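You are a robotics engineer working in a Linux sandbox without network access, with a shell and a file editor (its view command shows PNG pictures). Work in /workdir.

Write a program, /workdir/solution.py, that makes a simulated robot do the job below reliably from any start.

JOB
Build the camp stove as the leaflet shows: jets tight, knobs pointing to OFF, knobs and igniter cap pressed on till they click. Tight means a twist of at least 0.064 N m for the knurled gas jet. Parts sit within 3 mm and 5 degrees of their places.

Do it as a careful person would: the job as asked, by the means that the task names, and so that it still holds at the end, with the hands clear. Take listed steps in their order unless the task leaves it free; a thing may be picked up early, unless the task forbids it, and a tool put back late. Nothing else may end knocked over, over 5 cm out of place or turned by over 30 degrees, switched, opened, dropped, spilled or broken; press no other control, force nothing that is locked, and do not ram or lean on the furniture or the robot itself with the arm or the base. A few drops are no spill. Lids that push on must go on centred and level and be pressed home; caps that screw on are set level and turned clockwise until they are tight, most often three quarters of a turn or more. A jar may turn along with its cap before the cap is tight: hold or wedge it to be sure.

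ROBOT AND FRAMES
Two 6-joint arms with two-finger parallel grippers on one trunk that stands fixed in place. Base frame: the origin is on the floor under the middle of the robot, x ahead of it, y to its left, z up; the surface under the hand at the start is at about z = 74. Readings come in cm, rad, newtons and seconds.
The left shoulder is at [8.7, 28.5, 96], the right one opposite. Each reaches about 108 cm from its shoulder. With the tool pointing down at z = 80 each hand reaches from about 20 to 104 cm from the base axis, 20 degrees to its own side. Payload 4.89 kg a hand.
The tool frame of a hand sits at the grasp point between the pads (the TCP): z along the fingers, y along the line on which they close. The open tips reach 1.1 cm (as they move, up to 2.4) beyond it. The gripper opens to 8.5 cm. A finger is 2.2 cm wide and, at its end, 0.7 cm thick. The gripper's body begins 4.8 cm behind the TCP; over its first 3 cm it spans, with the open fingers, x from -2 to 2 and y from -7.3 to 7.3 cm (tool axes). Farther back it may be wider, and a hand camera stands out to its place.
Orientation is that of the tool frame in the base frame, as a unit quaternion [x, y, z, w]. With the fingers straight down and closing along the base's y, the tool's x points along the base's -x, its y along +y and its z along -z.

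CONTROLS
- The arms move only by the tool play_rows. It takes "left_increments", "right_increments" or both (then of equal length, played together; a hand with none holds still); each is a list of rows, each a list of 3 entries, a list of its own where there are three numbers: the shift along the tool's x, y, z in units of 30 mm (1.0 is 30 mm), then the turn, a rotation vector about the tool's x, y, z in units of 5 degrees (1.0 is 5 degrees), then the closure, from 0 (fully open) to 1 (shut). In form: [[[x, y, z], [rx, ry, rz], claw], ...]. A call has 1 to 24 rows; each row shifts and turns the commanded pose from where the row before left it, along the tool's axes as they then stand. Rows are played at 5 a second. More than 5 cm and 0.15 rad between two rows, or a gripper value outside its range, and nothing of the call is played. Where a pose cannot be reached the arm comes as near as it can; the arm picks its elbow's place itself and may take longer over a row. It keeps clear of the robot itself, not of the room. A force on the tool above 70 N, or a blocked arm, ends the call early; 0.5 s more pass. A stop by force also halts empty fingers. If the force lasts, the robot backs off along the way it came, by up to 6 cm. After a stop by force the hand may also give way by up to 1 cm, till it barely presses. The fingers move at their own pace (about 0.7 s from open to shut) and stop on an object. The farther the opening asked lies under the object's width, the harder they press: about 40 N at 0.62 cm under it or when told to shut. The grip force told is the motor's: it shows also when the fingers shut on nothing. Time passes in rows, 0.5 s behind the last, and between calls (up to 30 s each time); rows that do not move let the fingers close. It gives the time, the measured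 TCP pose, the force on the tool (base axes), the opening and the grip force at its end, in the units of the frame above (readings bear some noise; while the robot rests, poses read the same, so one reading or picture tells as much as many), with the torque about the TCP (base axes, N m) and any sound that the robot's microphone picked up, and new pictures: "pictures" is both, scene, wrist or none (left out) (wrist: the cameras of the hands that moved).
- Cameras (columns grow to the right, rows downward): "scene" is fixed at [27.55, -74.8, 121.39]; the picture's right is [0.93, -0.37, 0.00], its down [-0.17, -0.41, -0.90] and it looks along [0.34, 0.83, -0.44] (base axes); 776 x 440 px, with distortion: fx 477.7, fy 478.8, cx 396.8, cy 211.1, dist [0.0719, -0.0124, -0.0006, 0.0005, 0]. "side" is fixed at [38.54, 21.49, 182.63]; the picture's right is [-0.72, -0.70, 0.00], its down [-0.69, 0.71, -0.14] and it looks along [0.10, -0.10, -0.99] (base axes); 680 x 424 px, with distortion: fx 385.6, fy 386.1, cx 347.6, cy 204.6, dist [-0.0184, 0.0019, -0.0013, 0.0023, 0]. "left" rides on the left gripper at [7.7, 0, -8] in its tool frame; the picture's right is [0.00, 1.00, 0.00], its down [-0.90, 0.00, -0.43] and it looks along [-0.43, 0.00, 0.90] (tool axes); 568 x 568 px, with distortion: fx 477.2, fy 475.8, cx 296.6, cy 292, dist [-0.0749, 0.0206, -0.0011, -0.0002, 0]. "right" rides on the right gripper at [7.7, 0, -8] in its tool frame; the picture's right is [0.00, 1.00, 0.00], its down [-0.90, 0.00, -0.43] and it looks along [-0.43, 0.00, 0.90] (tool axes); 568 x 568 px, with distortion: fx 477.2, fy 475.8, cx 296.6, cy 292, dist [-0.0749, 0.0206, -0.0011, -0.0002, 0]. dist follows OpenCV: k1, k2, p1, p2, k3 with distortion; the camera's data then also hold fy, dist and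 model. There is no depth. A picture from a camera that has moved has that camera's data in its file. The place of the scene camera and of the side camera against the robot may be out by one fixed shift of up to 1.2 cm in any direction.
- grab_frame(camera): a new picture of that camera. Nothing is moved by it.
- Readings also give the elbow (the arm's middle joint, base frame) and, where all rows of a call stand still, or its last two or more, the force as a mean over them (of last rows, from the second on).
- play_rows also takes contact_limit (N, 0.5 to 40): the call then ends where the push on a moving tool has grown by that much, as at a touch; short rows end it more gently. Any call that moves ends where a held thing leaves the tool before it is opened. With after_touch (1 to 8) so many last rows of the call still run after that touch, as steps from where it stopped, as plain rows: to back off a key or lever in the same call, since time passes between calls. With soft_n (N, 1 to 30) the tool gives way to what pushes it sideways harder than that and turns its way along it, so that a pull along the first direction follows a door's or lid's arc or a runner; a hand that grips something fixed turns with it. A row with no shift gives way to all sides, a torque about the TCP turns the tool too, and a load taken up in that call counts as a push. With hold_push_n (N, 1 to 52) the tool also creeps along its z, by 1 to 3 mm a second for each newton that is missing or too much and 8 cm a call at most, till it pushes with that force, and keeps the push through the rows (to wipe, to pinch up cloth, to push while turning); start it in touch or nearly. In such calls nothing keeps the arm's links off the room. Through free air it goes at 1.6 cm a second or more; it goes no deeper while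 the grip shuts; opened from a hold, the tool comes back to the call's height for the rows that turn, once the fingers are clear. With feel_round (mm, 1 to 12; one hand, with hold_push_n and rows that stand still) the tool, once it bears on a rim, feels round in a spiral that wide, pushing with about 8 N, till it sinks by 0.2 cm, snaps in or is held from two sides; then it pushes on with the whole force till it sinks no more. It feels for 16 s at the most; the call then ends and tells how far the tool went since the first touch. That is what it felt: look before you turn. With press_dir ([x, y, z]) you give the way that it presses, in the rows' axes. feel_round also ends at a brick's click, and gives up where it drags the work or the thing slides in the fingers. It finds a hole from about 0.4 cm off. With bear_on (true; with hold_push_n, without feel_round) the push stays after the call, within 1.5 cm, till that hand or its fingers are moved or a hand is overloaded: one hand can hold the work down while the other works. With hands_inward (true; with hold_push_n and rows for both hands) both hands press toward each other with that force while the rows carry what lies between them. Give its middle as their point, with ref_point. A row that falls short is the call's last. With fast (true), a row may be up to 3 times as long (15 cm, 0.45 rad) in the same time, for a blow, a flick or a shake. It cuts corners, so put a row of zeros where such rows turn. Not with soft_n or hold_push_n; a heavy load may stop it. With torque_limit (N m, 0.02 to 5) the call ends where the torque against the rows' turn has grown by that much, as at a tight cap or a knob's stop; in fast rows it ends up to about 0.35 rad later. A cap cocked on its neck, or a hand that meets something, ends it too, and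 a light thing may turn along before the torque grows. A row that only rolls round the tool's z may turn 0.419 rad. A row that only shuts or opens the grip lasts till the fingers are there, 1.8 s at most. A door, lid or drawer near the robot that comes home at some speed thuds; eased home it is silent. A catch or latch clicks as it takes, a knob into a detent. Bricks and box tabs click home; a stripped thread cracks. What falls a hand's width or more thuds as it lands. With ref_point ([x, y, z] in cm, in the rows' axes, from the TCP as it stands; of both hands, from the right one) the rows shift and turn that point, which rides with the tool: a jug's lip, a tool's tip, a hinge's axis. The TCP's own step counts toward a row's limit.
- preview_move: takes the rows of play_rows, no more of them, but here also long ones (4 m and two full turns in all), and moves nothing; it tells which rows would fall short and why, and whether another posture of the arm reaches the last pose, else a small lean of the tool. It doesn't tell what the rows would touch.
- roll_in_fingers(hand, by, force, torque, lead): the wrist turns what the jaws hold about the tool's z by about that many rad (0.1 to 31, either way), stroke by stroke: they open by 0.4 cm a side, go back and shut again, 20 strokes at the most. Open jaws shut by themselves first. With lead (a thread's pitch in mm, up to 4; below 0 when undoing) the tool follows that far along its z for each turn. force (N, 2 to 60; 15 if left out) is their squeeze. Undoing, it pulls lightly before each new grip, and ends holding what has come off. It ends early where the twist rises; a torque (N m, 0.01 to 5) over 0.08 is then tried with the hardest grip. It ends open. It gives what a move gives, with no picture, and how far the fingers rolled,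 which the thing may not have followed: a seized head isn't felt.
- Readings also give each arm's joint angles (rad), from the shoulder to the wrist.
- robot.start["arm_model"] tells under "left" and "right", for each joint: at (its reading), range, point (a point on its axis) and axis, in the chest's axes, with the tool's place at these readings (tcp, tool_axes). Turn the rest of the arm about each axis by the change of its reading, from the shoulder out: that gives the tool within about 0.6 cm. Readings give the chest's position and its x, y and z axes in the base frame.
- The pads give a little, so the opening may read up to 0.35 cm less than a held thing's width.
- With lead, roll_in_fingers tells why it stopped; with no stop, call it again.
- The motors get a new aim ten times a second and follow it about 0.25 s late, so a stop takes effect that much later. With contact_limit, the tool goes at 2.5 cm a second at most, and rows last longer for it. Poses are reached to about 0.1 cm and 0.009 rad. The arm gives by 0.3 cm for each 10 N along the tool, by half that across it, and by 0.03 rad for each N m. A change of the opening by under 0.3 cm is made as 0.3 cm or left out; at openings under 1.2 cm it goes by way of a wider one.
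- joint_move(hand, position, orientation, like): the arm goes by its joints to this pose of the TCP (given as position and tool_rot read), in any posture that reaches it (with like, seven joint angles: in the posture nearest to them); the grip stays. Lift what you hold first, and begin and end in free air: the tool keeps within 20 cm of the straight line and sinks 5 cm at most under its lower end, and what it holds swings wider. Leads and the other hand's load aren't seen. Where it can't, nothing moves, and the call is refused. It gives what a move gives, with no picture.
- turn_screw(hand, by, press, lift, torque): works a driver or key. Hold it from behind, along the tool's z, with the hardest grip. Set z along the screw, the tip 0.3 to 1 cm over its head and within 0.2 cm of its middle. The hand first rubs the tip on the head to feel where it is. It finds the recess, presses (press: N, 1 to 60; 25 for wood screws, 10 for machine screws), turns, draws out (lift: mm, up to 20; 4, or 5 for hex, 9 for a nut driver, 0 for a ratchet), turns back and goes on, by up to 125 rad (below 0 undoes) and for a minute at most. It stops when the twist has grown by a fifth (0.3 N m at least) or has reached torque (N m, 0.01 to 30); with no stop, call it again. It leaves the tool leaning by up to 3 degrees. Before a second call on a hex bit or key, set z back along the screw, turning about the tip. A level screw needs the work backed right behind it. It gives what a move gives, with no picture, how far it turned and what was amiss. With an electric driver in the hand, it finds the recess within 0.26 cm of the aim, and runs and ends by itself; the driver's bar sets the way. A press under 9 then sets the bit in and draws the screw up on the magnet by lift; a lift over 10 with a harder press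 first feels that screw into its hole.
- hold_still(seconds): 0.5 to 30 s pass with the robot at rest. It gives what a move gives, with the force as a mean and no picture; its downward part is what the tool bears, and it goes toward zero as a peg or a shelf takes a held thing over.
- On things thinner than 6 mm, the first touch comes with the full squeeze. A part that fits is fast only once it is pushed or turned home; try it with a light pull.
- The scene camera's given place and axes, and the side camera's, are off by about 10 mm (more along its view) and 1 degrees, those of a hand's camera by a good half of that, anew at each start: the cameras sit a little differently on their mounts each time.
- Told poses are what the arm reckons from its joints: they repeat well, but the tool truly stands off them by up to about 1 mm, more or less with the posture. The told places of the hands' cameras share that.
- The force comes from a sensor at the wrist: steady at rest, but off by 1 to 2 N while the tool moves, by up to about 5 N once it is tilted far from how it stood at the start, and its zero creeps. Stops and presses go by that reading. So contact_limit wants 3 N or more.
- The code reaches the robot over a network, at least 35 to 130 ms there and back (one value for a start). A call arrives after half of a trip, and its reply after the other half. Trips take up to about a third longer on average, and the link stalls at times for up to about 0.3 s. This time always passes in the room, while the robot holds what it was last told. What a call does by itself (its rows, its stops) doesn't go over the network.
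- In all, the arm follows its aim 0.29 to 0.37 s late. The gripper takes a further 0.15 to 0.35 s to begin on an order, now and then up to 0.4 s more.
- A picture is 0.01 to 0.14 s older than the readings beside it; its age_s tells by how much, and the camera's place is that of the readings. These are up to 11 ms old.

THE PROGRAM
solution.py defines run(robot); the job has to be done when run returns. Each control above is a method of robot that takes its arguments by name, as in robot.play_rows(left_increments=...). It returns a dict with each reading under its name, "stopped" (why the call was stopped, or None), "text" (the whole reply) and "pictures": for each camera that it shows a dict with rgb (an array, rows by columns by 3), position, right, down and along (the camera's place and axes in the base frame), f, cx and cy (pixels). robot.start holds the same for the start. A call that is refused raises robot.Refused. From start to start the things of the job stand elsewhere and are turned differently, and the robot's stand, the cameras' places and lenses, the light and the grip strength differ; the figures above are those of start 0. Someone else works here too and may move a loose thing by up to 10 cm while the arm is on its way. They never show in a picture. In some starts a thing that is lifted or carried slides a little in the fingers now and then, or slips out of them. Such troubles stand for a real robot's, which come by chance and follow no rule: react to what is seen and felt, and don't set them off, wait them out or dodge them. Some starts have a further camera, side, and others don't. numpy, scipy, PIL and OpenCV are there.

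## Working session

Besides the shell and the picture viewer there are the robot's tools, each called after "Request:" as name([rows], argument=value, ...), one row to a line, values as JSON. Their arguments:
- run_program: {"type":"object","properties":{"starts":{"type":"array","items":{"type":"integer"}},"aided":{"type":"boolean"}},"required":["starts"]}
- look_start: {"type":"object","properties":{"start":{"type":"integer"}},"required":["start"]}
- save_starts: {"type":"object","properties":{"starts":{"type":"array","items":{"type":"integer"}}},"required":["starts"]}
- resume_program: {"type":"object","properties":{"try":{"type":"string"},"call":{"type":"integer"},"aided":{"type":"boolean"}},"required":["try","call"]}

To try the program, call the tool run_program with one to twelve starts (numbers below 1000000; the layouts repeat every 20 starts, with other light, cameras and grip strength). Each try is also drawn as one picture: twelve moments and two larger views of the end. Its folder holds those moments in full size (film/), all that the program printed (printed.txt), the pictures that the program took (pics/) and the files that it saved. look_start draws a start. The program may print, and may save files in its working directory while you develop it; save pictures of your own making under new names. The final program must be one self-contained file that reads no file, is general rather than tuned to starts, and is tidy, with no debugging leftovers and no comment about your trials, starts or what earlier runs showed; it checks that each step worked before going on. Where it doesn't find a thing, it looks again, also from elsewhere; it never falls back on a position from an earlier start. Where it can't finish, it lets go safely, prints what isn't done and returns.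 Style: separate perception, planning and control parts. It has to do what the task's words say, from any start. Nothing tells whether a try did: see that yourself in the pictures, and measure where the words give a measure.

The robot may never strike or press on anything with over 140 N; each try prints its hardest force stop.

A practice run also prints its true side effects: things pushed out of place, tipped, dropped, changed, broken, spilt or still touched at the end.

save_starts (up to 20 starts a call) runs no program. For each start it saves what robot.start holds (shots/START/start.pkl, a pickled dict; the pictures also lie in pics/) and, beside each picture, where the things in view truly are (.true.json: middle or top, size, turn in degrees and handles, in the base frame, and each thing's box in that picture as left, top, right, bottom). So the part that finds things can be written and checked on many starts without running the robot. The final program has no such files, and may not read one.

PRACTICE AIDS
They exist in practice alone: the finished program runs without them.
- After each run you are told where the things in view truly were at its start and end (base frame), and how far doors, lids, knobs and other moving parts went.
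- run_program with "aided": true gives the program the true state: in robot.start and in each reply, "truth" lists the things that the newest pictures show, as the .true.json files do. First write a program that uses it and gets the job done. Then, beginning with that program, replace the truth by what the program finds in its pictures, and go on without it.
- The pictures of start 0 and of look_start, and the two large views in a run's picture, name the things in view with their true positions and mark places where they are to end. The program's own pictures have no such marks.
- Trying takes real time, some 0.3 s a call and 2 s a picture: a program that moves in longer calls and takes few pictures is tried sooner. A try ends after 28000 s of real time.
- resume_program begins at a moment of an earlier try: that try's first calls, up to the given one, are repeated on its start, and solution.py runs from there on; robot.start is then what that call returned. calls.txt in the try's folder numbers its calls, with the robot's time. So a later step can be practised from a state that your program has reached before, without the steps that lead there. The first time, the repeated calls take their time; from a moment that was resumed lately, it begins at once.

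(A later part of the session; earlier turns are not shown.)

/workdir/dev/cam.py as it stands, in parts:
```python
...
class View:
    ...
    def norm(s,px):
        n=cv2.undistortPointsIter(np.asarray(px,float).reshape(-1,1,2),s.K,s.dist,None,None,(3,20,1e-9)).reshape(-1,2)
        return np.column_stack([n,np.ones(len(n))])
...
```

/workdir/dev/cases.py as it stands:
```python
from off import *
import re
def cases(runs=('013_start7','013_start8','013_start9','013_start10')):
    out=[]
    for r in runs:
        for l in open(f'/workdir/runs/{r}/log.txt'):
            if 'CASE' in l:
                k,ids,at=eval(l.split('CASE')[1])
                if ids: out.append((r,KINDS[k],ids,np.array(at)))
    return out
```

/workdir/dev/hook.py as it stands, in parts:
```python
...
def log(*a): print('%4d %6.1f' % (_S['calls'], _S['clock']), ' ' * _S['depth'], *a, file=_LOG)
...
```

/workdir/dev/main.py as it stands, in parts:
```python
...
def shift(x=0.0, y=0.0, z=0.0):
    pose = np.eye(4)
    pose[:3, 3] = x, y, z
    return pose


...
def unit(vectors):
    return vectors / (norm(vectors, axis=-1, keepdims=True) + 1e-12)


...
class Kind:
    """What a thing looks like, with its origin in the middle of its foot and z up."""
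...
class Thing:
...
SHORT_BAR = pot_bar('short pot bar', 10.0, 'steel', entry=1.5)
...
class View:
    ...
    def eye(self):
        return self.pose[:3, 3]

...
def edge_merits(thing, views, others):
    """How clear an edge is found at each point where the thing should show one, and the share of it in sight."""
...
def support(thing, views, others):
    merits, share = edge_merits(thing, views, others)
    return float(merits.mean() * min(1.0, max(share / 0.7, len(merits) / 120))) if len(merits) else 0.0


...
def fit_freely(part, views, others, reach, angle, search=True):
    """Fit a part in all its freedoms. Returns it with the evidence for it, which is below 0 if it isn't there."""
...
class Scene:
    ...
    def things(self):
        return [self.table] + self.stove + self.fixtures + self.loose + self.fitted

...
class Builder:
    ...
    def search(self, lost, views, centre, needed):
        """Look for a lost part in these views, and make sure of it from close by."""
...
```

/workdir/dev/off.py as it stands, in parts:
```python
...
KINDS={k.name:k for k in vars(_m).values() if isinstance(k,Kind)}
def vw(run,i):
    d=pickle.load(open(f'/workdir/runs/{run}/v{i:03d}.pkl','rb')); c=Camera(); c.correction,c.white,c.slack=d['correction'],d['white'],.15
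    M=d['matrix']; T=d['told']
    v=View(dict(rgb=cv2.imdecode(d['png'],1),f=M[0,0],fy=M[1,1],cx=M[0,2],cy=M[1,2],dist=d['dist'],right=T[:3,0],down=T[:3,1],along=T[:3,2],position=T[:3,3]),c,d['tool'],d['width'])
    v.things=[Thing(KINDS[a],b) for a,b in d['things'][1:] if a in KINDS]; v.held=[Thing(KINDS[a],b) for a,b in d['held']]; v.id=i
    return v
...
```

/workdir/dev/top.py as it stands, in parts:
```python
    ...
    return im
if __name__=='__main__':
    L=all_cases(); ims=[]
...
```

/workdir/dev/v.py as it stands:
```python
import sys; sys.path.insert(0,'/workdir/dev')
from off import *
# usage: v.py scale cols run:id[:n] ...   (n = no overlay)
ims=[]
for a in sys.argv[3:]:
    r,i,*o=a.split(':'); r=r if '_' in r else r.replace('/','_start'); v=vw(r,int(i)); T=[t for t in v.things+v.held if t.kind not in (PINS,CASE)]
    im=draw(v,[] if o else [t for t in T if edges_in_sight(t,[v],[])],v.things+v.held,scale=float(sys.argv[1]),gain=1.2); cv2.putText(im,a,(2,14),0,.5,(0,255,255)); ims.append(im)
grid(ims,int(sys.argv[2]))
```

```bash
cd /workdir && cat dev/hook.py && cat dev/x_many.py && cat dev/lg.sh && cat dev/build.sh && ls runs | tail -8
```

```text
# ---------------------------------------------------------------- dev hook
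import os, sys, time, pickle, traceback
np.set_printoptions(precision=2, suppress=True, linewidth=250)
_LOG = open('log.txt', 'w', buffering=1); _S = dict(calls=0, clock=0, views=0, depth=0, t0=time.time(), B=None, slip=None, rate=0.0, notes=[])
_KINDS = {k.name: k for k in list(globals().values()) if isinstance(k, Kind)}
_RNG = np.random.default_rng()
def log(*a): print('%4d %6.1f' % (_S['calls'], _S['clock']), ' ' * _S['depth'], *a, file=_LOG)
def p6(p): return np.r_[p[:3, 3], lean(p) if p[2, 2] > 0 else 180 - lean(p), heading(p)]
def q6(p): return np.r_[p[:3, 3], lean(p), heading(p)]
def dump_things(ts): return [(t.kind.name, t.pose.copy()) for t in ts]
class Spy:
    def __init__(s, r): s.r, s.start, s.Refused = r, r.start, r.Refused
    def __getattr__(s, n):
        def f(**k):
            _S['calls'] += 1
            fake = False
            if n == 'play_rows' and _S['slip'] is not None:
                key = [q for q in k if q.endswith('increments')][0]; rows = k[key]
                if len(rows) > _S['slip']:
                    side = key.split('_')[0]; wide = float(np.clip(1 - (_S['B'].hands[side].width + 0.8) / 8.5, 0, 1))
                    k[key] = rows[:_S['slip']][-22:] + [[r[0], r[1], wide] for r in rows[_S['slip']:_S['slip'] + 2]] if _S['slip'] < 22 else rows[:22] + [[r[0], r[1], wide] for r in rows[22:]]
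                    _S['slip'], fake = None, True
                else: _S['slip'] -= len(rows)
            rep = getattr(s.r, n)(**k); _S['clock'] = rep.get('clock', _S['clock'])
            if fake: rep = dict(rep, stopped='FAKE: the held thing left the tool'); _S['notes'].append('fake')
            if rep.get('stopped') and 'as much as was asked' not in rep['stopped']: log('STOP', rep['stopped'][:150])
            extra = [l for l in rep['text'].split('\n') if not l.startswith(('left', 'right', 'chest', 'clock', 'stopped')) and n != 'grab_frame']
            if extra: log('TEXT', extra)
            _S['text'] = [l for l in rep['text'].split('\n') if not l.startswith(('left_', 'right_', 'chest', 'clock')) and 'joints allow' not in l]
            return rep
        return f
def wrap(owner, name, after=None, before=None):
    get = (lambda: owner[name]) if isinstance(owner, dict) else (lambda: getattr(owner, name))
    f = get()
    def g(*a, **k):
        if before: before(*a, **k)
        _S['depth'] += 1
        try: r = f(*a, **k)
        finally: _S['depth'] -= 1
        if after: after(r, *a, **k)
        return r
    owner.__setitem__(name, g) if isinstance(owner, dict) else setattr(owner, name, g)
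def _look(v, h):
    _S['views'] += 1; v.id = _S['views']
    pickle.dump(dict(png=cv2.imencode('.png', v.raw)[1], matrix=v.matrix, dist=v.distortion, told=v.told, tool=v.tool, width=h.width, side=h.side,
                     correction=h.camera.correction, white=h.camera.white, things=dump_things(h.scene.things()),
                     held=dump_things([h.held]) if h.load else [], calls=_S['calls']), open('v%03d.pkl' % v.id, 'wb'))
wrap(Hand, 'look', _look)
def _ids(views): return 'v%d' % views[0].id + ('-%d' % views[-1].id if len(views) > 1 else '')
def _fit(r, thing, views, scope, *a, **k):
    caller = sys._getframe(2)
    if isinstance(caller.f_locals.get('self'), Builder):
        about = a[1] if len(a) > 1 and a[1] is not None else thing.pose
        log('fit', caller.f_code.co_name, thing.kind.name.split()[-1], _ids(views), untwist(inv(about) @ r[0] @ inv(thing.pose) @ about), 'm%.2f' % r[1])
wrap(globals(), 'fit', _fit)
def _slot(r, thing, views, *a):
    caller = sys._getframe(2)
    if isinstance(caller.f_locals.get('self'), Builder): log('fit', caller.f_code.co_name, thing.kind.name.split()[-1], _ids(views), untwist(inv(upright(thing.pose)) @ r[0]), 'm%.2f' % r[1])
wrap(globals(), 'fit_in_slot', _slot)
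wrap(globals(), 'calibrate', lambda r, c, v, s: log('calibrate', untwist(c.correction), None if r is None else p6(r)))
for _n in ('find_stove', 'find_leaflet', 'read_arrow'):
    wrap(globals(), _n, lambda r, *a, _n=_n, **k: log(_n, p6(r[0]), '%.2f' % r[1]))
wrap(globals(), 'find_rack', lambda r, *a, **k: log('find_rack', p6(r[0].pose), '%.2f' % r[2]))
wrap(globals(), 'find_standing', lambda r, *a, **k: log('standing', ' '.join('%s(%.1f,%.1f)%.2f' % (t.kind.name.split()[-1], *t.pose[:2, 3], m) for t, m in r[:14])))
wrap(globals(), 'find_anywhere', lambda r, kind, views, *a: log('ANYWHERE', kind.name, _ids(views), *(['mid', r[0].middle, 'z', r[0].pose[:3, 2], 'y', r[0].pose[:3, 1]] if r[0] else []), 'm%.2f' % r[1]))
def _h(h): return '%.2f' % (h.held.pose[2, 3] - h.scene.stove_pose[2, 3]) if h.load else 'z%.2f' % h.pose[2, 3]
wrap(Hand, 'feel', lambda r, h, g, *a: r and log('touch', 'left %.2f' % norm(h.pose[:3, 3] - g[:3, 3]), 'h', _h(h), 'f', h.force))
wrap(Hand, 'feel_for_hole', lambda r, h: log('hole h', _h(h), 'at', (inv(h.scene.stove_pose) @ h.held.pose)[:3, 3]))
wrap(Hand, 'rub', lambda r, h, f, s: log('rub h', _h(h), 'f', h.force))
wrap(Hand, 'rebase', lambda r, h, o: log('rebase', h.side, o))
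wrap(Hand, 'mean_twist', lambda r, h, n: log('twist %.3f' % r if n < 5 else 'TIGHT? %.3f' % r, n, _h(h), 'w', h.width))
wrap(Hand, 'follow', lambda r, h, p: r or log('ASTRAY', p6(p[-1]), p6(h.pose), _S['text']))
wrap(Planner, 'swing', lambda r, *a: log('swing', r, a[-1]))
def _bring(b, part, c):
    log('bring', c.side, 'usual' if c.grips.usual else 'ODD w%.1f' % c.grips.width, 'HOOK' * (len(c.way) > 1), 'from', p6(c.way[0]), 'to', p6(c.goal @ c.grasp), 'cost %.1f' % c.cost,
        '' if seated(Thing(part.kind, c.goal), b.goal) else 'STOPOVER %s' % q6(c.goal))
wrap(Builder, 'bring', None, _bring)
def _closed(r, h, part, c):
    if _RNG.random() < (_S['rate'](part) if callable(_S['rate']) else _S['rate']) and not seated(part, _S['B'].goal): _S['slip'] = int(_RNG.integers(3, 26))
wrap(Hand, 'close_on', _closed)
def _noslip(*a, **k): _S['slip'] = None
wrap(Hand, 'release', None, _noslip)
wrap(Hand, 'feel', None, lambda h, g, *a: _noslip() if g[2, 3] < h.aim[2, 3] else None)
wrap(Builder, 'press_home', lambda r, b, h, *a: log('pressed', h.force, h.heard))
wrap(Builder, 'slide', None, lambda b, p, d: log('DRAG', d.side, p6(d.tool), 'way', d.way, 'cost %.1f' % d.cost))
wrap(globals(), 'find_table', lambda r, *a: log('table', p6(r)))
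wrap(Builder, 'park', None, lambda b, h: log('PARK'))
wrap(Builder, 'put_by', None, lambda b, h, g: log('PUT_BY', q6(g)))
wrap(Builder, 'misfits', lambda r, b: log('MISFITS', [(p.kind.name, e) for p, e in r.items()]))
wrap(Builder, 'look_around', lambda r, b, s, *a: log('around', s, _ids(r)))
wrap(Scene, 'lose', None, lambda s, p: log('LOSE', p.kind.name, q6(p.pose)))
_init = Setback.__init__
def _setback(s, *a): _init(s, *a); log('SETBACK', *a, [f.name for f in traceback.extract_stack()[:-1] if f.name not in ('g', 'f')][-4:])
Setback.__init__ = _setback
def save_state(b):
    st = dict(calls=_S['calls'], views=_S['views'], scene={k: dump_things(getattr(b.scene, k)) for k in ('stove', 'fixtures', 'loose', 'fitted', 'lost')},
              area=b.scene.area.corners, table=b.scene.table.pose, active=b.active.side,
              hands={s: dict(correction=h.camera.correction, white=h.camera.white, slack=h.camera.slack, bias=h.bias, aim=h.aim, opening=h.opening) for s, h in b.hands.items()})
    pickle.dump(st, open('state_%d.pkl' % _S['calls'], 'wb'))
def _attempt(b, count, action, *a):
    if not b.active.load: save_state(b)
    log('=====', a[0].name if a else action.__name__, len(a[1]) if a else '', 'try', count, 'real %.0f' % (time.time() - _S['t0']))
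wrap(Builder, 'attempt', lambda r, b, count, action, *a: b.trouble and (isinstance(b.trouble, Setback) or log('EXC', *traceback.format_exception(b.trouble)[-4:]) or 1) and _S['notes'].append('%s@%d:%s' % (a[0].name.split()[-1] if a else 'check', _S['calls'], str(b.trouble)[:40])), _attempt)
wrap(Builder, '__init__', lambda r, b, robot: _S.update(B=b))
_run = run
def run(robot):
    try:
        _run(Spy(robot))
        if _S.get('linger'):
            for _ in range(4): robot.hold_still(seconds=30)
            print('later', [(p.kind.name, e) for p, e in _S['B'].misfits().items()]); _S['B'].withdraw()
    except Exception: log(traceback.format_exc()); print(traceback.format_exc()[-600:])
    log('end real %.0f cpu %.0f' % (time.time() - _S['t0'], time.process_time()))
    print('clock %.0f' % _S['clock'], '; '.join(n for n in _S['notes'] if n != 'fake').replace(':the part slipped out of the fingers', '')[:900], 'fakes', _S['notes'].count('fake'))
_CNT = {}
def _rate(part):
    key = (part.kind.name, len(_S['B'].scene.fitted)); _CNT[key] = _CNT.get(key, 0) + 1
    return 0.0 if _CNT[key] > 1 else 0.9 if part.kind.flat else 0.4
_S['rate'] = _rate
Builder.screw_in = lambda b, h: None
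Builder.check_stove = lambda b, s: None
Builder.ATTEMPTS = 10
_fill = Builder.fill
def _fill2(b, kind, seats):
    while True:
        try: return _fill(b, kind, seats)
        except Impasse as e:
            log('IMPASSE', e); _S['notes'].append('IMPASSE@%d' % _S['calls']); sc = b.scene; b.clear_away()
            bad = [p for p in sc.lost + sc.loose if p.kind is kind and (p in sc.lost or not sc.stands(p))][:1]
            for p in bad: (sc.lost if p in sc.lost else sc.loose).remove(p); sc.fixtures.append(p)
            sc.fitted.append(Thing(kind, sc.stove_pose @ sc.empty(kind, seats)[0]))
            if not kind.flat: raise
Builder.fill = _fill2
# usage: lg.sh LOG [from-call] [to-call]
awk -v a=${2:-0} -v b=${3:-99999} '!/^ *[0-9]+ / || ($1>=a && $1<=b)' $1 | grep -v -E "swing|twist|fit set_on|rebase|calibrate|find_|standing" | sed -e 's/  */ /g' -e 's/stopped in row [0-9]* //' -e 's/; the commanded.*//' -e 's/-\?0\. /0 /g' -e 's/\( 0\)\{3,\} *\]/]/' -e 's/^ *\([0-9]*\) [0-9.]* /\1 /' | cut -c1-170
cd /workdir/dev; cat p1_geometry.py p2_perception.py $(ls p3_planning.py p4_control.py 2>/dev/null) > main.py
if [ "$1" = final ]; then cp main.py ../solution.py; elif [ -n "$1" ]; then cat main.py hook.py $([ "$1" = dev ] || echo $1) > ../solution.py; fi
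016_start18
016_start19
017_start1
017_start3
018_start21
018_start23
018_start24
018_start26
```

```bash
cd /workdir && sh dev/lg.sh runs/018_start26/log.txt 1200 1720 | grep -v -E 'fit (review|locate|reach_round|inspect)|around|LOSE|STOP FAKE|read_arrow|ASTRAY|TEXT' | cut -c1-190 | head -120
```

```text
1202 touch left 0.43 h 0.02 f [-0.5 -1.6 2.2]
1211 ===== wind shield 3 try 0 real 4124
1217 bring right usual from [ 87.31 -25.03 83.97 15. 175.9 ] to [ 86.63 1.59 88.27 15. -90.86] cost 5.8 
1223 SETBACK the part slipped out of the fingers ['set_on', 'travel', 'follow', 'play']
1223 ===== wind shield 3 try 1 real 4156
1235 ANYWHERE wind shield v330-334 mid [ 92.43 -27.67 79.95] z [-0.02 -0.5 0.87] y [0.07 0.86 0.5 ] m0.60
1246 ANYWHERE wind shield v335-339 mid [ 92.44 -27.67 79.96] z [-0.02 -0.5 0.87] y [0.07 0.86 0.5 ] m0.58
1246 DRAG right [ 91.84 -27.04 84.01 21.09 -180 ] way [-2. 2. 0.] cost 8.5
1250 touch left 0.50 h z82.96 f [0.1 0.1 0.7]
1254 ===== wind shield 3 try 2 real 4264
1270 ANYWHERE wind shield v340-344 mid [ 92.38 -27.68 79.99] z [-0.01 -0.5 0.87] y [0.07 0.86 0.5 ] m0.57
1282 ANYWHERE wind shield v345-349 mid [ 92.34 -27.66 79.92] z [-0.03 -0.5 0.87] y [0.06 0.86 0.5 ] m0.56
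1282 bring left ODD w0.3 HOOK from [ 85.21 -27.61 83.31 46.13 109.25] to [ 76.68 36.14 82.33 65. -176.44] cost 17.3 STOPOVER [84.67 36.64 74.5 0 3.56]
1289 SETBACK the fingers did not close on the wind shield ['install', 'bring', 'take', 'close_on']
1289 ===== wind shield 3 try 3 real 4358
1303 ANYWHERE wind shield v350-354 mid [ 95.49 -23.59 79.12] z [0.03 0.1 1. ] y [ 0.24 0.97 -0.1 ] m0.55
1316 ANYWHERE wind shield v355-359 mid [ 95.6 -23.45 79.19] z [0.02 0.06 1. ] y [ 0.24 0.97 -0.06] m0.52
1316 ANYWHERE wind shield v350-354 mid [ 94.28 -28.06 79.15] z [-0.03 -0.1 0.99] y [0.24 0.96 0.11] m0.67
1327 ANYWHERE wind shield v360-364 mid [ 94.28 -28.02 79.18] z [-0.03 -0.11 0.99] y [-0.24 -0.96 -0.11] m0.65
1327 bring right ODD w0.3 from [ 98.04 -23.76 83.9 15.36 166.84] to [ 94.88 -35.16 83.97 15. 165.91] cost 7.1 STOPOVER [ 92.52 -34.57 74.5 0 -14.09]
1332 PUT_BY [ 92.52 -34.57 74.5 0 -14.09]
1337 touch left 0.36 h -4.35 f [ 0.2 -1.2 1.3]
1341 ===== wind shield 3 try 4 real 4504
1346 bring right usual from [ 86.51 -32.62 83.82 30 165.76] to [ 86.59 1.26 88.12 30 -90.79] cost 6.3 
1356 touch left 1.70 h 1.33 f [ 0.3 -1.2 1.1]
1357 rub h 1.18 f [ 0.66 -1.3 1.51]
1358 touch left 0.44 h 0.05 f [ 0 -1. 2.9]
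1367 ===== wind shield 2 try 0 real 4583
1367 SETBACK the wind shield is out of reach ['_fill2', 'fill', 'attempt', 'install']
1367 ===== wind shield 2 try 1 real 4587
1380 ANYWHERE wind shield v371-375 mid [ 94.39 -27.63 79.17] z [-0.03 -0.11 0.99] y [-0.24 -0.96 -0.11] m0.67
1392 ANYWHERE wind shield v376-380 mid [ 94.41 -27.63 79.21] z [-0.03 -0.11 0.99] y [-0.24 -0.96 -0.12] m0.69
1392 SETBACK the wind shield is out of reach ['_fill2', 'fill', 'attempt', 'install']
1392 ===== wind shield 2 try 2 real 4641
1407 ANYWHERE wind shield v381-385 mid [ 94.36 -27.66 79.19] z [-0.03 -0.11 0.99] y [-0.24 -0.96 -0.11] m0.69
1418 ANYWHERE wind shield v386-390 mid [ 94.39 -27.65 79.22] z [-0.03 -0.11 0.99] y [-0.24 -0.96 -0.11] m0.67
1418 SETBACK the wind shield is out of reach ['_fill2', 'fill', 'attempt', 'install']
1418 ===== wind shield 2 try 3 real 4711
1430 ANYWHERE wind shield v391-395 mid [ 94.37 -27.64 79.2 ] z [-0.02 -0.11 0.99] y [-0.24 -0.96 -0.11] m0.70
1442 ANYWHERE wind shield v396-400 mid [ 94.4 -27.63 79.21] z [-0.03 -0.11 0.99] y [-0.24 -0.96 -0.12] m0.67
1442 SETBACK the wind shield is out of reach ['_fill2', 'fill', 'attempt', 'install']
1442 ===== wind shield 2 try 4 real 4769
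1456 ANYWHERE wind shield v401-405 mid [ 94.38 -27.64 79.21] z [-0.02 -0.11 0.99] y [-0.24 -0.96 -0.11] m0.67
1469 ANYWHERE wind shield v406-410 mid [ 94.41 -27.63 79.2 ] z [-0.03 -0.11 0.99] y [-0.24 -0.96 -0.11] m0.69
1469 SETBACK the wind shield is out of reach ['_fill2', 'fill', 'attempt', 'install']
1469 ===== wind shield 2 try 5 real 4838
1481 ANYWHERE wind shield v411-415 mid [ 94.37 -27.65 79.16] z [-0.03 -0.1 0.99] y [-0.24 -0.96 -0.11] m0.70
1494 ANYWHERE wind shield v416-420 mid [ 94.42 -27.66 79.2 ] z [-0.03 -0.11 0.99] y [-0.24 -0.96 -0.11] m0.67
1494 SETBACK the wind shield is out of reach ['_fill2', 'fill', 'attempt', 'install']
1494 ===== wind shield 2 try 6 real 4900
1506 ANYWHERE wind shield v421-425 mid [ 94.38 -27.65 79.2 ] z [-0.02 -0.11 0.99] y [0.24 0.96 0.12] m0.69
1516 ANYWHERE wind shield v426-430 mid [ 94.39 -27.63 79.17] z [-0.03 -0.11 0.99] y [-0.24 -0.96 -0.11] m0.70
1516 SETBACK the wind shield is out of reach ['_fill2', 'fill', 'attempt', 'install']
1516 ===== wind shield 2 try 7 real 4949
1529 ANYWHERE wind shield v431-435 mid [ 94.37 -27.65 79.21] z [-0.02 -0.1 0.99] y [0.24 0.96 0.1 ] m0.69
1540 ANYWHERE wind shield v436-440 mid [ 94.4 -27.65 79.15] z [-0.02 -0.11 0.99] y [0.24 0.96 0.11] m0.61
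1540 SETBACK the wind shield is out of reach ['_fill2', 'fill', 'attempt', 'install']
1540 ===== wind shield 2 try 8 real 5008
1552 ANYWHERE wind shield v441-445 mid [ 94.36 -27.65 79.17] z [-0.02 -0.11 0.99] y [-0.24 -0.96 -0.11] m0.71
1564 ANYWHERE wind shield v446-450 mid [ 94.41 -27.61 79.16] z [-0.02 -0.12 0.99] y [0.24 0.96 0.12] m0.66
1564 SETBACK the wind shield is out of reach ['_fill2', 'fill', 'attempt', 'install']
1564 ===== wind shield 2 try 9 real 5066
1578 ANYWHERE wind shield v451-455 mid [ 94.42 -27.67 79.22] z [-0.02 -0.11 0.99] y [-0.24 -0.96 -0.11] m0.68
1589 ANYWHERE wind shield v456-460 mid [ 94.43 -27.63 79.2 ] z [-0.03 -0.11 0.99] y [-0.24 -0.96 -0.12] m0.66
1589 SETBACK the wind shield is out of reach ['_fill2', 'fill', 'attempt', 'install']
1589 IMPASSE a wind shield could not be fitted: the wind shield is out of reach
1591 ===== wind shield 1 try 0 real 5134
1601 SETBACK the wind shield is out of reach ['_fill2', 'fill', 'attempt', 'install']
1601 ===== wind shield 1 try 1 real 5150
1614 ANYWHERE wind shield v466-470 mid [ 93.64 -30.2 79.17] z [0.03 0.11 0.99] y [-0.24 -0.96 0.11] m0.69
1626 ANYWHERE wind shield v471-475 mid [ 93.66 -30.2 79.22] z [0.03 0.11 0.99] y [-0.24 -0.96 0.11] m0.67
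1626 SETBACK the wind shield is out of reach ['_fill2', 'fill', 'attempt', 'install']
1626 ===== wind shield 1 try 2 real 5218
1640 ANYWHERE wind shield v476-480 mid [ 93.69 -30.23 79.21] z [0.03 0.11 0.99] y [-0.24 -0.96 0.12] m0.69
1652 ANYWHERE wind shield v481-485 mid [ 93.67 -30.19 79.19] z [0.03 0.1 0.99] y [-0.24 -0.96 0.11] m0.67
1652 SETBACK the wind shield is out of reach ['_fill2', 'fill', 'attempt', 'install']
1652 ===== wind shield 1 try 3 real 5283
1665 ANYWHERE wind shield v486-490 mid [ 93.68 -30.22 79.18] z [0.03 0.12 0.99] y [-0.24 -0.96 0.12] m0.67
1677 ANYWHERE wind shield v491-495 mid [ 93.66 -30.2 79.2 ] z [0.03 0.11 0.99] y [-0.24 -0.96 0.11] m0.65
1677 SETBACK the wind shield is out of reach ['_fill2', 'fill', 'attempt', 'install']
1677 ===== wind shield 1 try 4 real 5344
1690 ANYWHERE wind shield v496-500 mid [ 93.68 -30.22 79.21] z [0.03 0.11 0.99] y [-0.24 -0.96 0.11] m0.68
1701 ANYWHERE wind shield v501-505 mid [ 93.65 -30.15 79.21] z [0.03 0.1 0.99] y [-0.25 -0.96 0.11] m0.67
1701 SETBACK the wind shield is out of reach ['_fill2', 'fill', 'attempt', 'install']
1701 ===== wind shield 1 try 5 real 5408
1716 ANYWHERE wind shield v506-510 mid [ 93.68 -30.19 79.24] z [0.03 0.11 0.99] y [-0.24 -0.96 0.11] m0.69
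```

```bash
cd /workdir && cat /tmp/t10.py | head -40; cat dev/off.py | head -40; for s in 21 23 24 26; do echo "== $s"; grep -E "ANYWHERE short|IMPASSE" runs/018_start$s/log.txt | sed -e 's/  */ /g' | cut -c1-150 | awk 'NR<=14'; done
```

```text
import sys; sys.path.insert(0,'/workdir/dev')
from cases import *
C=cases(); R={}
for f in ('/tmp/r0.pkl','/tmp/r1.pkl'): R.update(pickle.load(open(f,'rb')))
def fill(part,views,others):
    k=part.kind; s=k.solids[0].corners; pts=moved(part.pose,s.mean(0)+np.outer((.3,.55,.8),np.ones(3))[:,None]*(s-s.mean(0))).reshape(-1,3)
    v=np.concatenate([view.sample(k.colour,view.project(pts[None]))[0][view.sees(pts,others)] for view in views]); return v.mean() if len(v) else 0
def context(i):
    r,kind,ids,at=C[i]; V=[vw(r,j) for j in ids]
    others=V[0].things+[Thing(C[j][1],p) for j,(p,m) in R.items() if j<i and C[j][0]==r and m>.4]
    return V,others
if sys.argv[1]=='true':
    out={}
    for i in R:
        V,o=context(i); p=Thing(C[i][1],R[i][0]); out.setdefault(p.kind.name,[]).append('%.2f/%.2f'%(R[i][1],fill(p,V,o)))
    for k in out: print(k,*out[k])
else:
    ks=[k for k,_ in STEPS]
    for i in list(R)[int(sys.argv[1])::4][:14]:
        V,o=context(i); o.append(Thing(C[i][1],R[i][0])); S=[t for t in o if t.kind is CASE][0].pose; res=[]
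        for kind in [SHIELD,ks[i%8],ks[(i+4)%8]]:
            p,m=find_anywhere(kind,V,np.r_[C[i][3][:2],74],[S@s for s in dict(STEPS)[kind]],o); res.append('%s %.2f/%.2f'%(kind.name.split()[-1],m,fill(p,V,o))+(' %s'%p.middle.round() if m>.3 else ''))
        print(i,*res,flush=True)
import sys,pickle,json,glob,time; sys.path.insert(0,'/workdir/dev')
from main import *
np.set_printoptions(precision=2,suppress=True,linewidth=200)
def pk(f,cam,w=8.5):
    d=pickle.load(open(f,'rb')); T=shift(*d['p']); T[:3,:3]=d['R']; return View(d['pic'],cam,T,w)
def truth(s): return json.load(open(glob.glob(f'/workdir/shots/{s%20}/pics/*side.true.json')[0]))['things']
def draw(view,things,others=(),scale=1,crop=None,gain=1.):
    im=cv2.resize(np.clip(view.raw[...,::-1]*gain,0,255).astype(np.uint8),None,fx=scale,fy=scale,interpolation=cv2.INTER_CUBIC)
    for t in things:
        e=expected_edges(t,view,[o for o in others if o is not t])
        for p in e.pixels: cv2.circle(im,tuple(np.round(((p+.5)*scale-.5)*8).astype(int)),6,(255,0,255),-1,cv2.LINE_AA,3)
    if crop:
        c=((view.project(things[0].middle[None])[0]+.5)*scale); im=cv2.getRectSubPix(im,(crop,crop),(float(round(c[0])),float(round(c[1]))))
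    return im
def grid(ims,cols,f='/tmp/g.png'):
    ims=list(ims); h=max(i.shape[0] for i in ims); w=max(i.shape[1] for i in ims)
    ims=[cv2.copyMakeBorder(i,0,h-i.shape[0],0,w-i.shape[1],cv2.BORDER_CONSTANT) for i in ims]
    while len(ims)%cols: ims.append(ims[0]*0)
    cv2.imwrite(f,np.vstack([np.hstack(ims[i:i+cols]) for i in range(0,len(ims),cols)]))
import main as _m
KINDS={k.name:k for k in vars(_m).values() if isinstance(k,Kind)}
def vw(run,i):
    d=pickle.load(open(f'/workdir/runs/{run}/v{i:03d}.pkl','rb')); c=Camera(); c.correction,c.white,c.slack=d['correction'],d['white'],.15
    M=d['matrix']; T=d['told']
    v=View(dict(rgb=cv2.imdecode(d['png'],1),f=M[0,0],fy=M[1,1],cx=M[0,2],cy=M[1,2],dist=d['dist'],right=T[:3,0],down=T[:3,1],along=T[:3,2],position=T[:3,3]),c,d['tool'],d['width'])
    v.things=[Thing(KINDS[a],b) for a,b in d['things'][1:] if a in KINDS]; v.held=[Thing(KINDS[a],b) for a,b in d['held']]; v.id=i
    return v
def near(v,kind,p=None):
    p=v.tool[:3,3] if p is None else p
    return min((t for t in v.things if t.kind is kind),key=lambda t:norm(t.middle-p))
== 21
 447 954.9 ANYWHERE short pot bar v112-116 mid [69.83 -6.82 82.64] z [ 0.15 -0. 0.99] y [ 0.04 -1. -0.01] m0.54
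 458 982.3 ANYWHERE short pot bar v117-121 mid [69.77 -6.83 82.62] z [0.15 0. 0.99] y [ 0.04 -1. -0. ] m0.53
1006 2271.2 IMPASSE a wind shield could not be fitted: there is no good grip
== 23
 524 1093.1 ANYWHERE short pot bar v132-136 mid [84.51 38.48 78.28] z [-0.19 -0.02 -0.98] y [-0.16 0.99 0.01] m0.29
 535 1119.3 ANYWHERE short pot bar v137-141 mid [85.26 38.63 77.26] z [-0. 0. -1.] y [-0.15 0.99 0. ] m0.31
 546 1145.4 ANYWHERE short pot bar v142-146 mid [85.02 38.56 77.28] z [ 0.01 0.02 -1. ] y [ 0.14 -0.99 -0.01] m0.29
 556 1165.5 ANYWHERE short pot bar v147-151 m0.00
 566 1185.5 ANYWHERE short pot bar v152-156 m0.00
 576 1203.8 ANYWHERE short pot bar v157-161 m0.00
 588 1227.3 ANYWHERE short pot bar v162-166 mid [ 88.95 -20.9 77.51] z [ 0.44 0.09 -0.89] y [0.88 0.14 0.45] m0.31
 599 1255.3 ANYWHERE short pot bar v167-171 mid [ 91.65 -21.35 77.36] z [-0.35 -0.05 -0.93] y [ 0.92 0.15 -0.36] m0.32
 610 1281.7 ANYWHERE short pot bar v172-176 mid [ 91.19 -16.97 77.25] z [-0.44 -0.07 -0.9 ] y [ 0.89 0.14 -0.44] m0.34
 620 1299.8 ANYWHERE short pot bar v177-181 m0.00
 630 1321.0 ANYWHERE short pot bar v182-186 mid [ 88.84 -23.33 77.19] z [ 0.58 0.16 -0.8 ] y [-0.79 -0.12 -0.6 ] m0.38
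 641 1349.5 ANYWHERE short pot bar v187-191 mid [ 90.85 -17.09 77.48] z [-0.32 -0.05 -0.95] y [ 0.94 0.15 -0.32] m0.34
 652 1377.2 ANYWHERE short pot bar v192-196 mid [ 91.29 -20.42 77.47] z [-0.29 -0.05 -0.96] y [ 0.94 0.15 -0.3 ] m0.33
 662 1398.2 ANYWHERE short pot bar v197-201 m0.00
== 24
 441 983.0 ANYWHERE short pot bar v110-114 mid [81.22 14.81 82.73] z [ 0.14 -0.02 0.99] y [-0.07 1. 0.03] m0.56
 451 1006.5 ANYWHERE short pot bar v115-119 mid [81.23 14.76 82.72] z [0.14 0.01 0.99] y [-0.08 1. -0. ] m0.51
 838 1935.3 IMPASSE a wind shield could not be fitted: the wind shield is out of reach
== 26
 771 2075.8 IMPASSE a long pot bar could not be fitted: there is no good grip
 800 2135.6 ANYWHERE short pot bar v220-224 mid [97.17 17.95 74.25] z [-0.46 -0.89 0.06] y [0.02 0.06 1. ] m0.68
 812 2169.2 ANYWHERE short pot bar v225-229 mid [97.19 18.01 74.22] z [-0.46 -0.89 0.03] y [0. 0.03 1. ] m0.57
 837 2222.8 ANYWHERE short pot bar v230-234 mid [66.97 28.97 74.57] z [-1. 0. -0.04] y [-0.04 0.01 1. ] m0.57
 847 2242.5 ANYWHERE short pot bar v235-239 mid [66.94 29. 74.43] z [-1. 0. -0.08] y [-0.08 0. 1. ] m0.48
 865 2281.5 ANYWHERE short pot bar v240-244 mid [67.01 27.82 74.37] z [-1. 0.02 -0.01] y [-0.01 -0.05 1. ] m0.60
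 876 2307.4 ANYWHERE short pot bar v245-249 mid [67.07 27.87 74.22] z [-1. 0.02 0.06] y [0.06 0.01 1. ] m0.47
 949 2465.9 ANYWHERE short pot bar v259-263 mid [84.66 35.81 77.62] z [-0. 0.05 1. ] y [-0.06 1. -0.05] m0.60
 960 2494.1 ANYWHERE short pot bar v264-268 mid [84.65 36.01 77.66] z [ 0. -0.01 1. ] y [-0.07 1. 0.01] m0.49
1589 4091.1 IMPASSE a wind shield could not be fitted: the wind shield is out of reach
1825 4715.3 IMPASSE a wind shield could not be fitted: the wind shield is out of reach
```

```bash
cd /workdir && python dev/v.py 0.62 3 018/23:137 018/23:138 018/23:139 018/23:140 018/23:141 018/23:187
```

```text
(no output)
```

View /tmp/g.png

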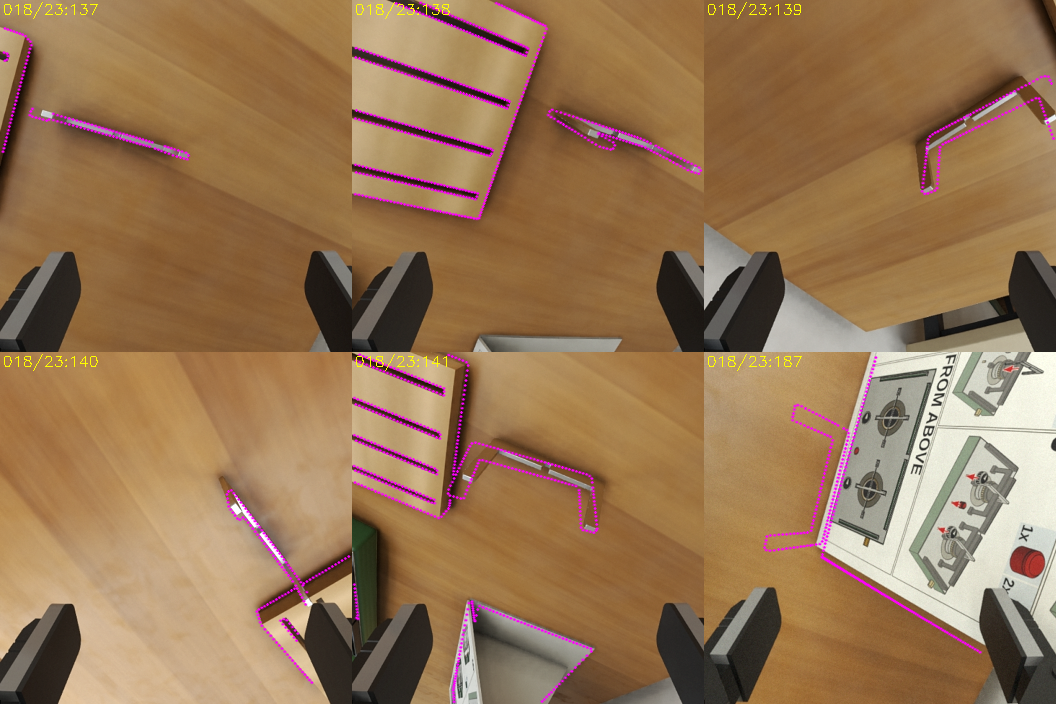

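```bash
cd /workdir && cat > /tmp/t20.py <<'E'
import sys,re; sys.path.insert(0,'/workdir/dev')
from off import *
from dataclasses import replace
def parse(run):
    for l in open(f'/workdir/runs/{run}/log.txt'):
        m=re.search(r'ANYWHERE (.*) v(\d+)-(\d+) mid \[(.*)\] z \[(.*)\] y \[(.*)\] m(.*)',l)
        if m:
            f=lambda s:np.array(s.split(),float); k=KINDS[m[1]]; z=unit(f(m[5])); y=f(m[6]); y=unit(y-z*(y@z))
            P=np.eye(4); P[:3,:3]=np.column_stack([np.cross(y,z),y,z]); P[:3,3]=f(m[4]); yield k,range(int(m[2]),int(m[3])+1),P@shift(*-k.middle),float(m[7])
def persolid(p,V,o,colour):
    out=[]
    for s in p.kind.solids:
        k=Kind('',[s],colour); rest=[Thing(Kind('',[q]),p.pose) for q in p.kind.solids if q is not s]
        m,_=edge_merits(Thing(k,p.pose),V,o); out.append(m.mean() if len(m) else -1)
    return np.array(out)
if __name__=='__main__':
  for run in sys.argv[1:]:
    n=0
    for k,ids,P,m in parse(run):
        if k is not SHORT_BAR: continue
        n+=1
        if n>16: break
        V=[vw(run,i) for i in ids]; o=[t for t in V[0].things if not(t.kind is k and norm(t.middle-Thing(k,P).middle)<4 and norm(t.pose-P)>0 and t is V[0].things[-1-sum(1 for _ in [])] )]
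        o=[t for t in V[0].things if not(t.kind is k and norm(t.middle-Thing(k,P).middle)<4.5)]
        p,_=fit_freely(Thing(k,P),V,o,0.2,2)
        A=replace(k,colour='any')
        print(run,ids[0],p.middle,'m%.2f'%m,'now %.2f any %.2f'%(support(p,V,o),support(Thing(A,p.pose),V,o)),persolid(p,V,o,'steel'),persolid(p,V,o,'any'),flush=True)
E
export OMP_NUM_THREADS=1; (python /tmp/t20.py 018_start23 > /tmp/o1 2>&1 &  python /tmp/t20.py 018_start26 018_start21 > /tmp/o2 2>&1; wait); cat /tmp/o1 /tmp/o2
```

```text
018_start23 132 [84.5  38.48 78.27] m0.29 now 0.28 any 0.19 [0.35 0.31 0.11] [0.23 0.22 0.14]
018_start23 137 [85.14 38.61 77.25] m0.31 now 0.32 any 0.25 [0.38 0.21 0.17] [0.25 0.21 0.23]
018_start23 142 [85.02 38.56 77.28] m0.29 now 0.29 any 0.20 [0.35 0.17 0.17] [0.22 0.18 0.16]
018_start23 162 [ 88.94 -20.89  77.52] m0.31 now 0.31 any 0.20 [0.36 0.3  0.16] [0.23 0.19 0.14]
018_start23 167 [ 91.63 -21.35  77.36] m0.32 now 0.32 any 0.20 [0.42 0.15 0.18] [0.23 0.13 0.17]
018_start23 172 [ 91.2  -16.97  77.25] m0.34 now 0.34 any 0.22 [0.39 0.2  0.21] [0.23 0.18 0.21]
018_start23 182 [ 88.84 -23.33  77.18] m0.38 now 0.38 any 0.21 [0.45 0.29 0.25] [0.24 0.17 0.15]
018_start23 187 [ 90.84 -17.06  77.47] m0.34 now 0.28 any 0.18 [0.32 0.2  0.21] [0.19 0.16 0.18]
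018_start23 192 [ 91.34 -20.41  77.43] m0.33 now 0.34 any 0.21 [0.44 0.16 0.2 ] [0.24 0.14 0.16]
018_start23 202 [87.58 17.54 78.7 ] m0.32 now 0.31 any 0.17 [-1.    0.36 -1.  ] [-1.    0.21 -1.  ]
018_start23 212 [88.92 14.67 78.3 ] m0.26 now 0.26 any 0.23 [0.3  0.12 0.1 ] [0.2  0.07 0.1 ]
018_start23 217 [94.14 15.08 76.93] m0.29 now 0.28 any 0.16 [0.34 0.11 0.21] [0.18 0.09 0.12]
018_start23 222 [90.28 11.2  74.38] m0.36 now 0.34 any 0.22 [0.27 0.03 0.58] [0.15 0.03 0.3 ]
018_start23 237 [ 89.76 -21.6   77.77] m0.42 now 0.42 any 0.27 [0.5  0.26 0.13] [0.32 0.18 0.11]
018_start23 242 [ 91.63 -21.37  77.44] m0.32 now 0.32 any 0.20 [0.41 0.15 0.2 ] [0.23 0.13 0.18]
018_start23 247 [ 91.37 -20.59  77.54] m0.34 now 0.34 any 0.21 [0.43 0.21 0.15] [0.24 0.17 0.13]
018_start26 220 [97.17 17.95 74.25] m0.68 now 0.67 any 0.38 [0.67 0.62 0.61] [0.34 0.32 0.31]
018_start26 225 [97.19 18.01 74.21] m0.57 now 0.56 any 0.34 [0.56 0.48 0.53] [0.32 0.3  0.31]
018_start26 230 [66.98 28.97 74.58] m0.57 now 0.57 any 0.32 [0.57 0.48 0.47] [0.33 0.28 0.26]
018_start26 235 [66.94 29.   74.42] m0.48 now 0.48 any 0.33 [0.48 0.36 0.33] [0.32 0.22 0.2 ]
018_start26 240 [67.01 27.82 74.37] m0.60 now 0.60 any 0.36 [0.59 0.49 0.53] [0.33 0.28 0.3 ]
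018_start26 245 [67.06 27.86 74.15] m0.47 now 0.49 any 0.32 [0.47 0.41 0.47] [0.31 0.27 0.28]
018_start26 259 [84.66 35.81 77.62] m0.60 now 0.60 any 0.50 [0.53 0.2  0.18] [0.29 0.2  0.17]
018_start26 264 [84.65 36.02 77.66] m0.49 now 0.49 any 0.42 [0.39 0.09 0.1 ] [0.23 0.11 0.11]
018_start21 112 [69.82 -6.82 82.64] m0.54 now 0.54 any 0.48 [0.44 0.25 0.34] [0.32 0.22 0.28]
018_start21 117 [69.77 -6.83 82.62] m0.53 now 0.53 any 0.47 [0.44 0.29 0.34] [0.31 0.22 0.28]
```

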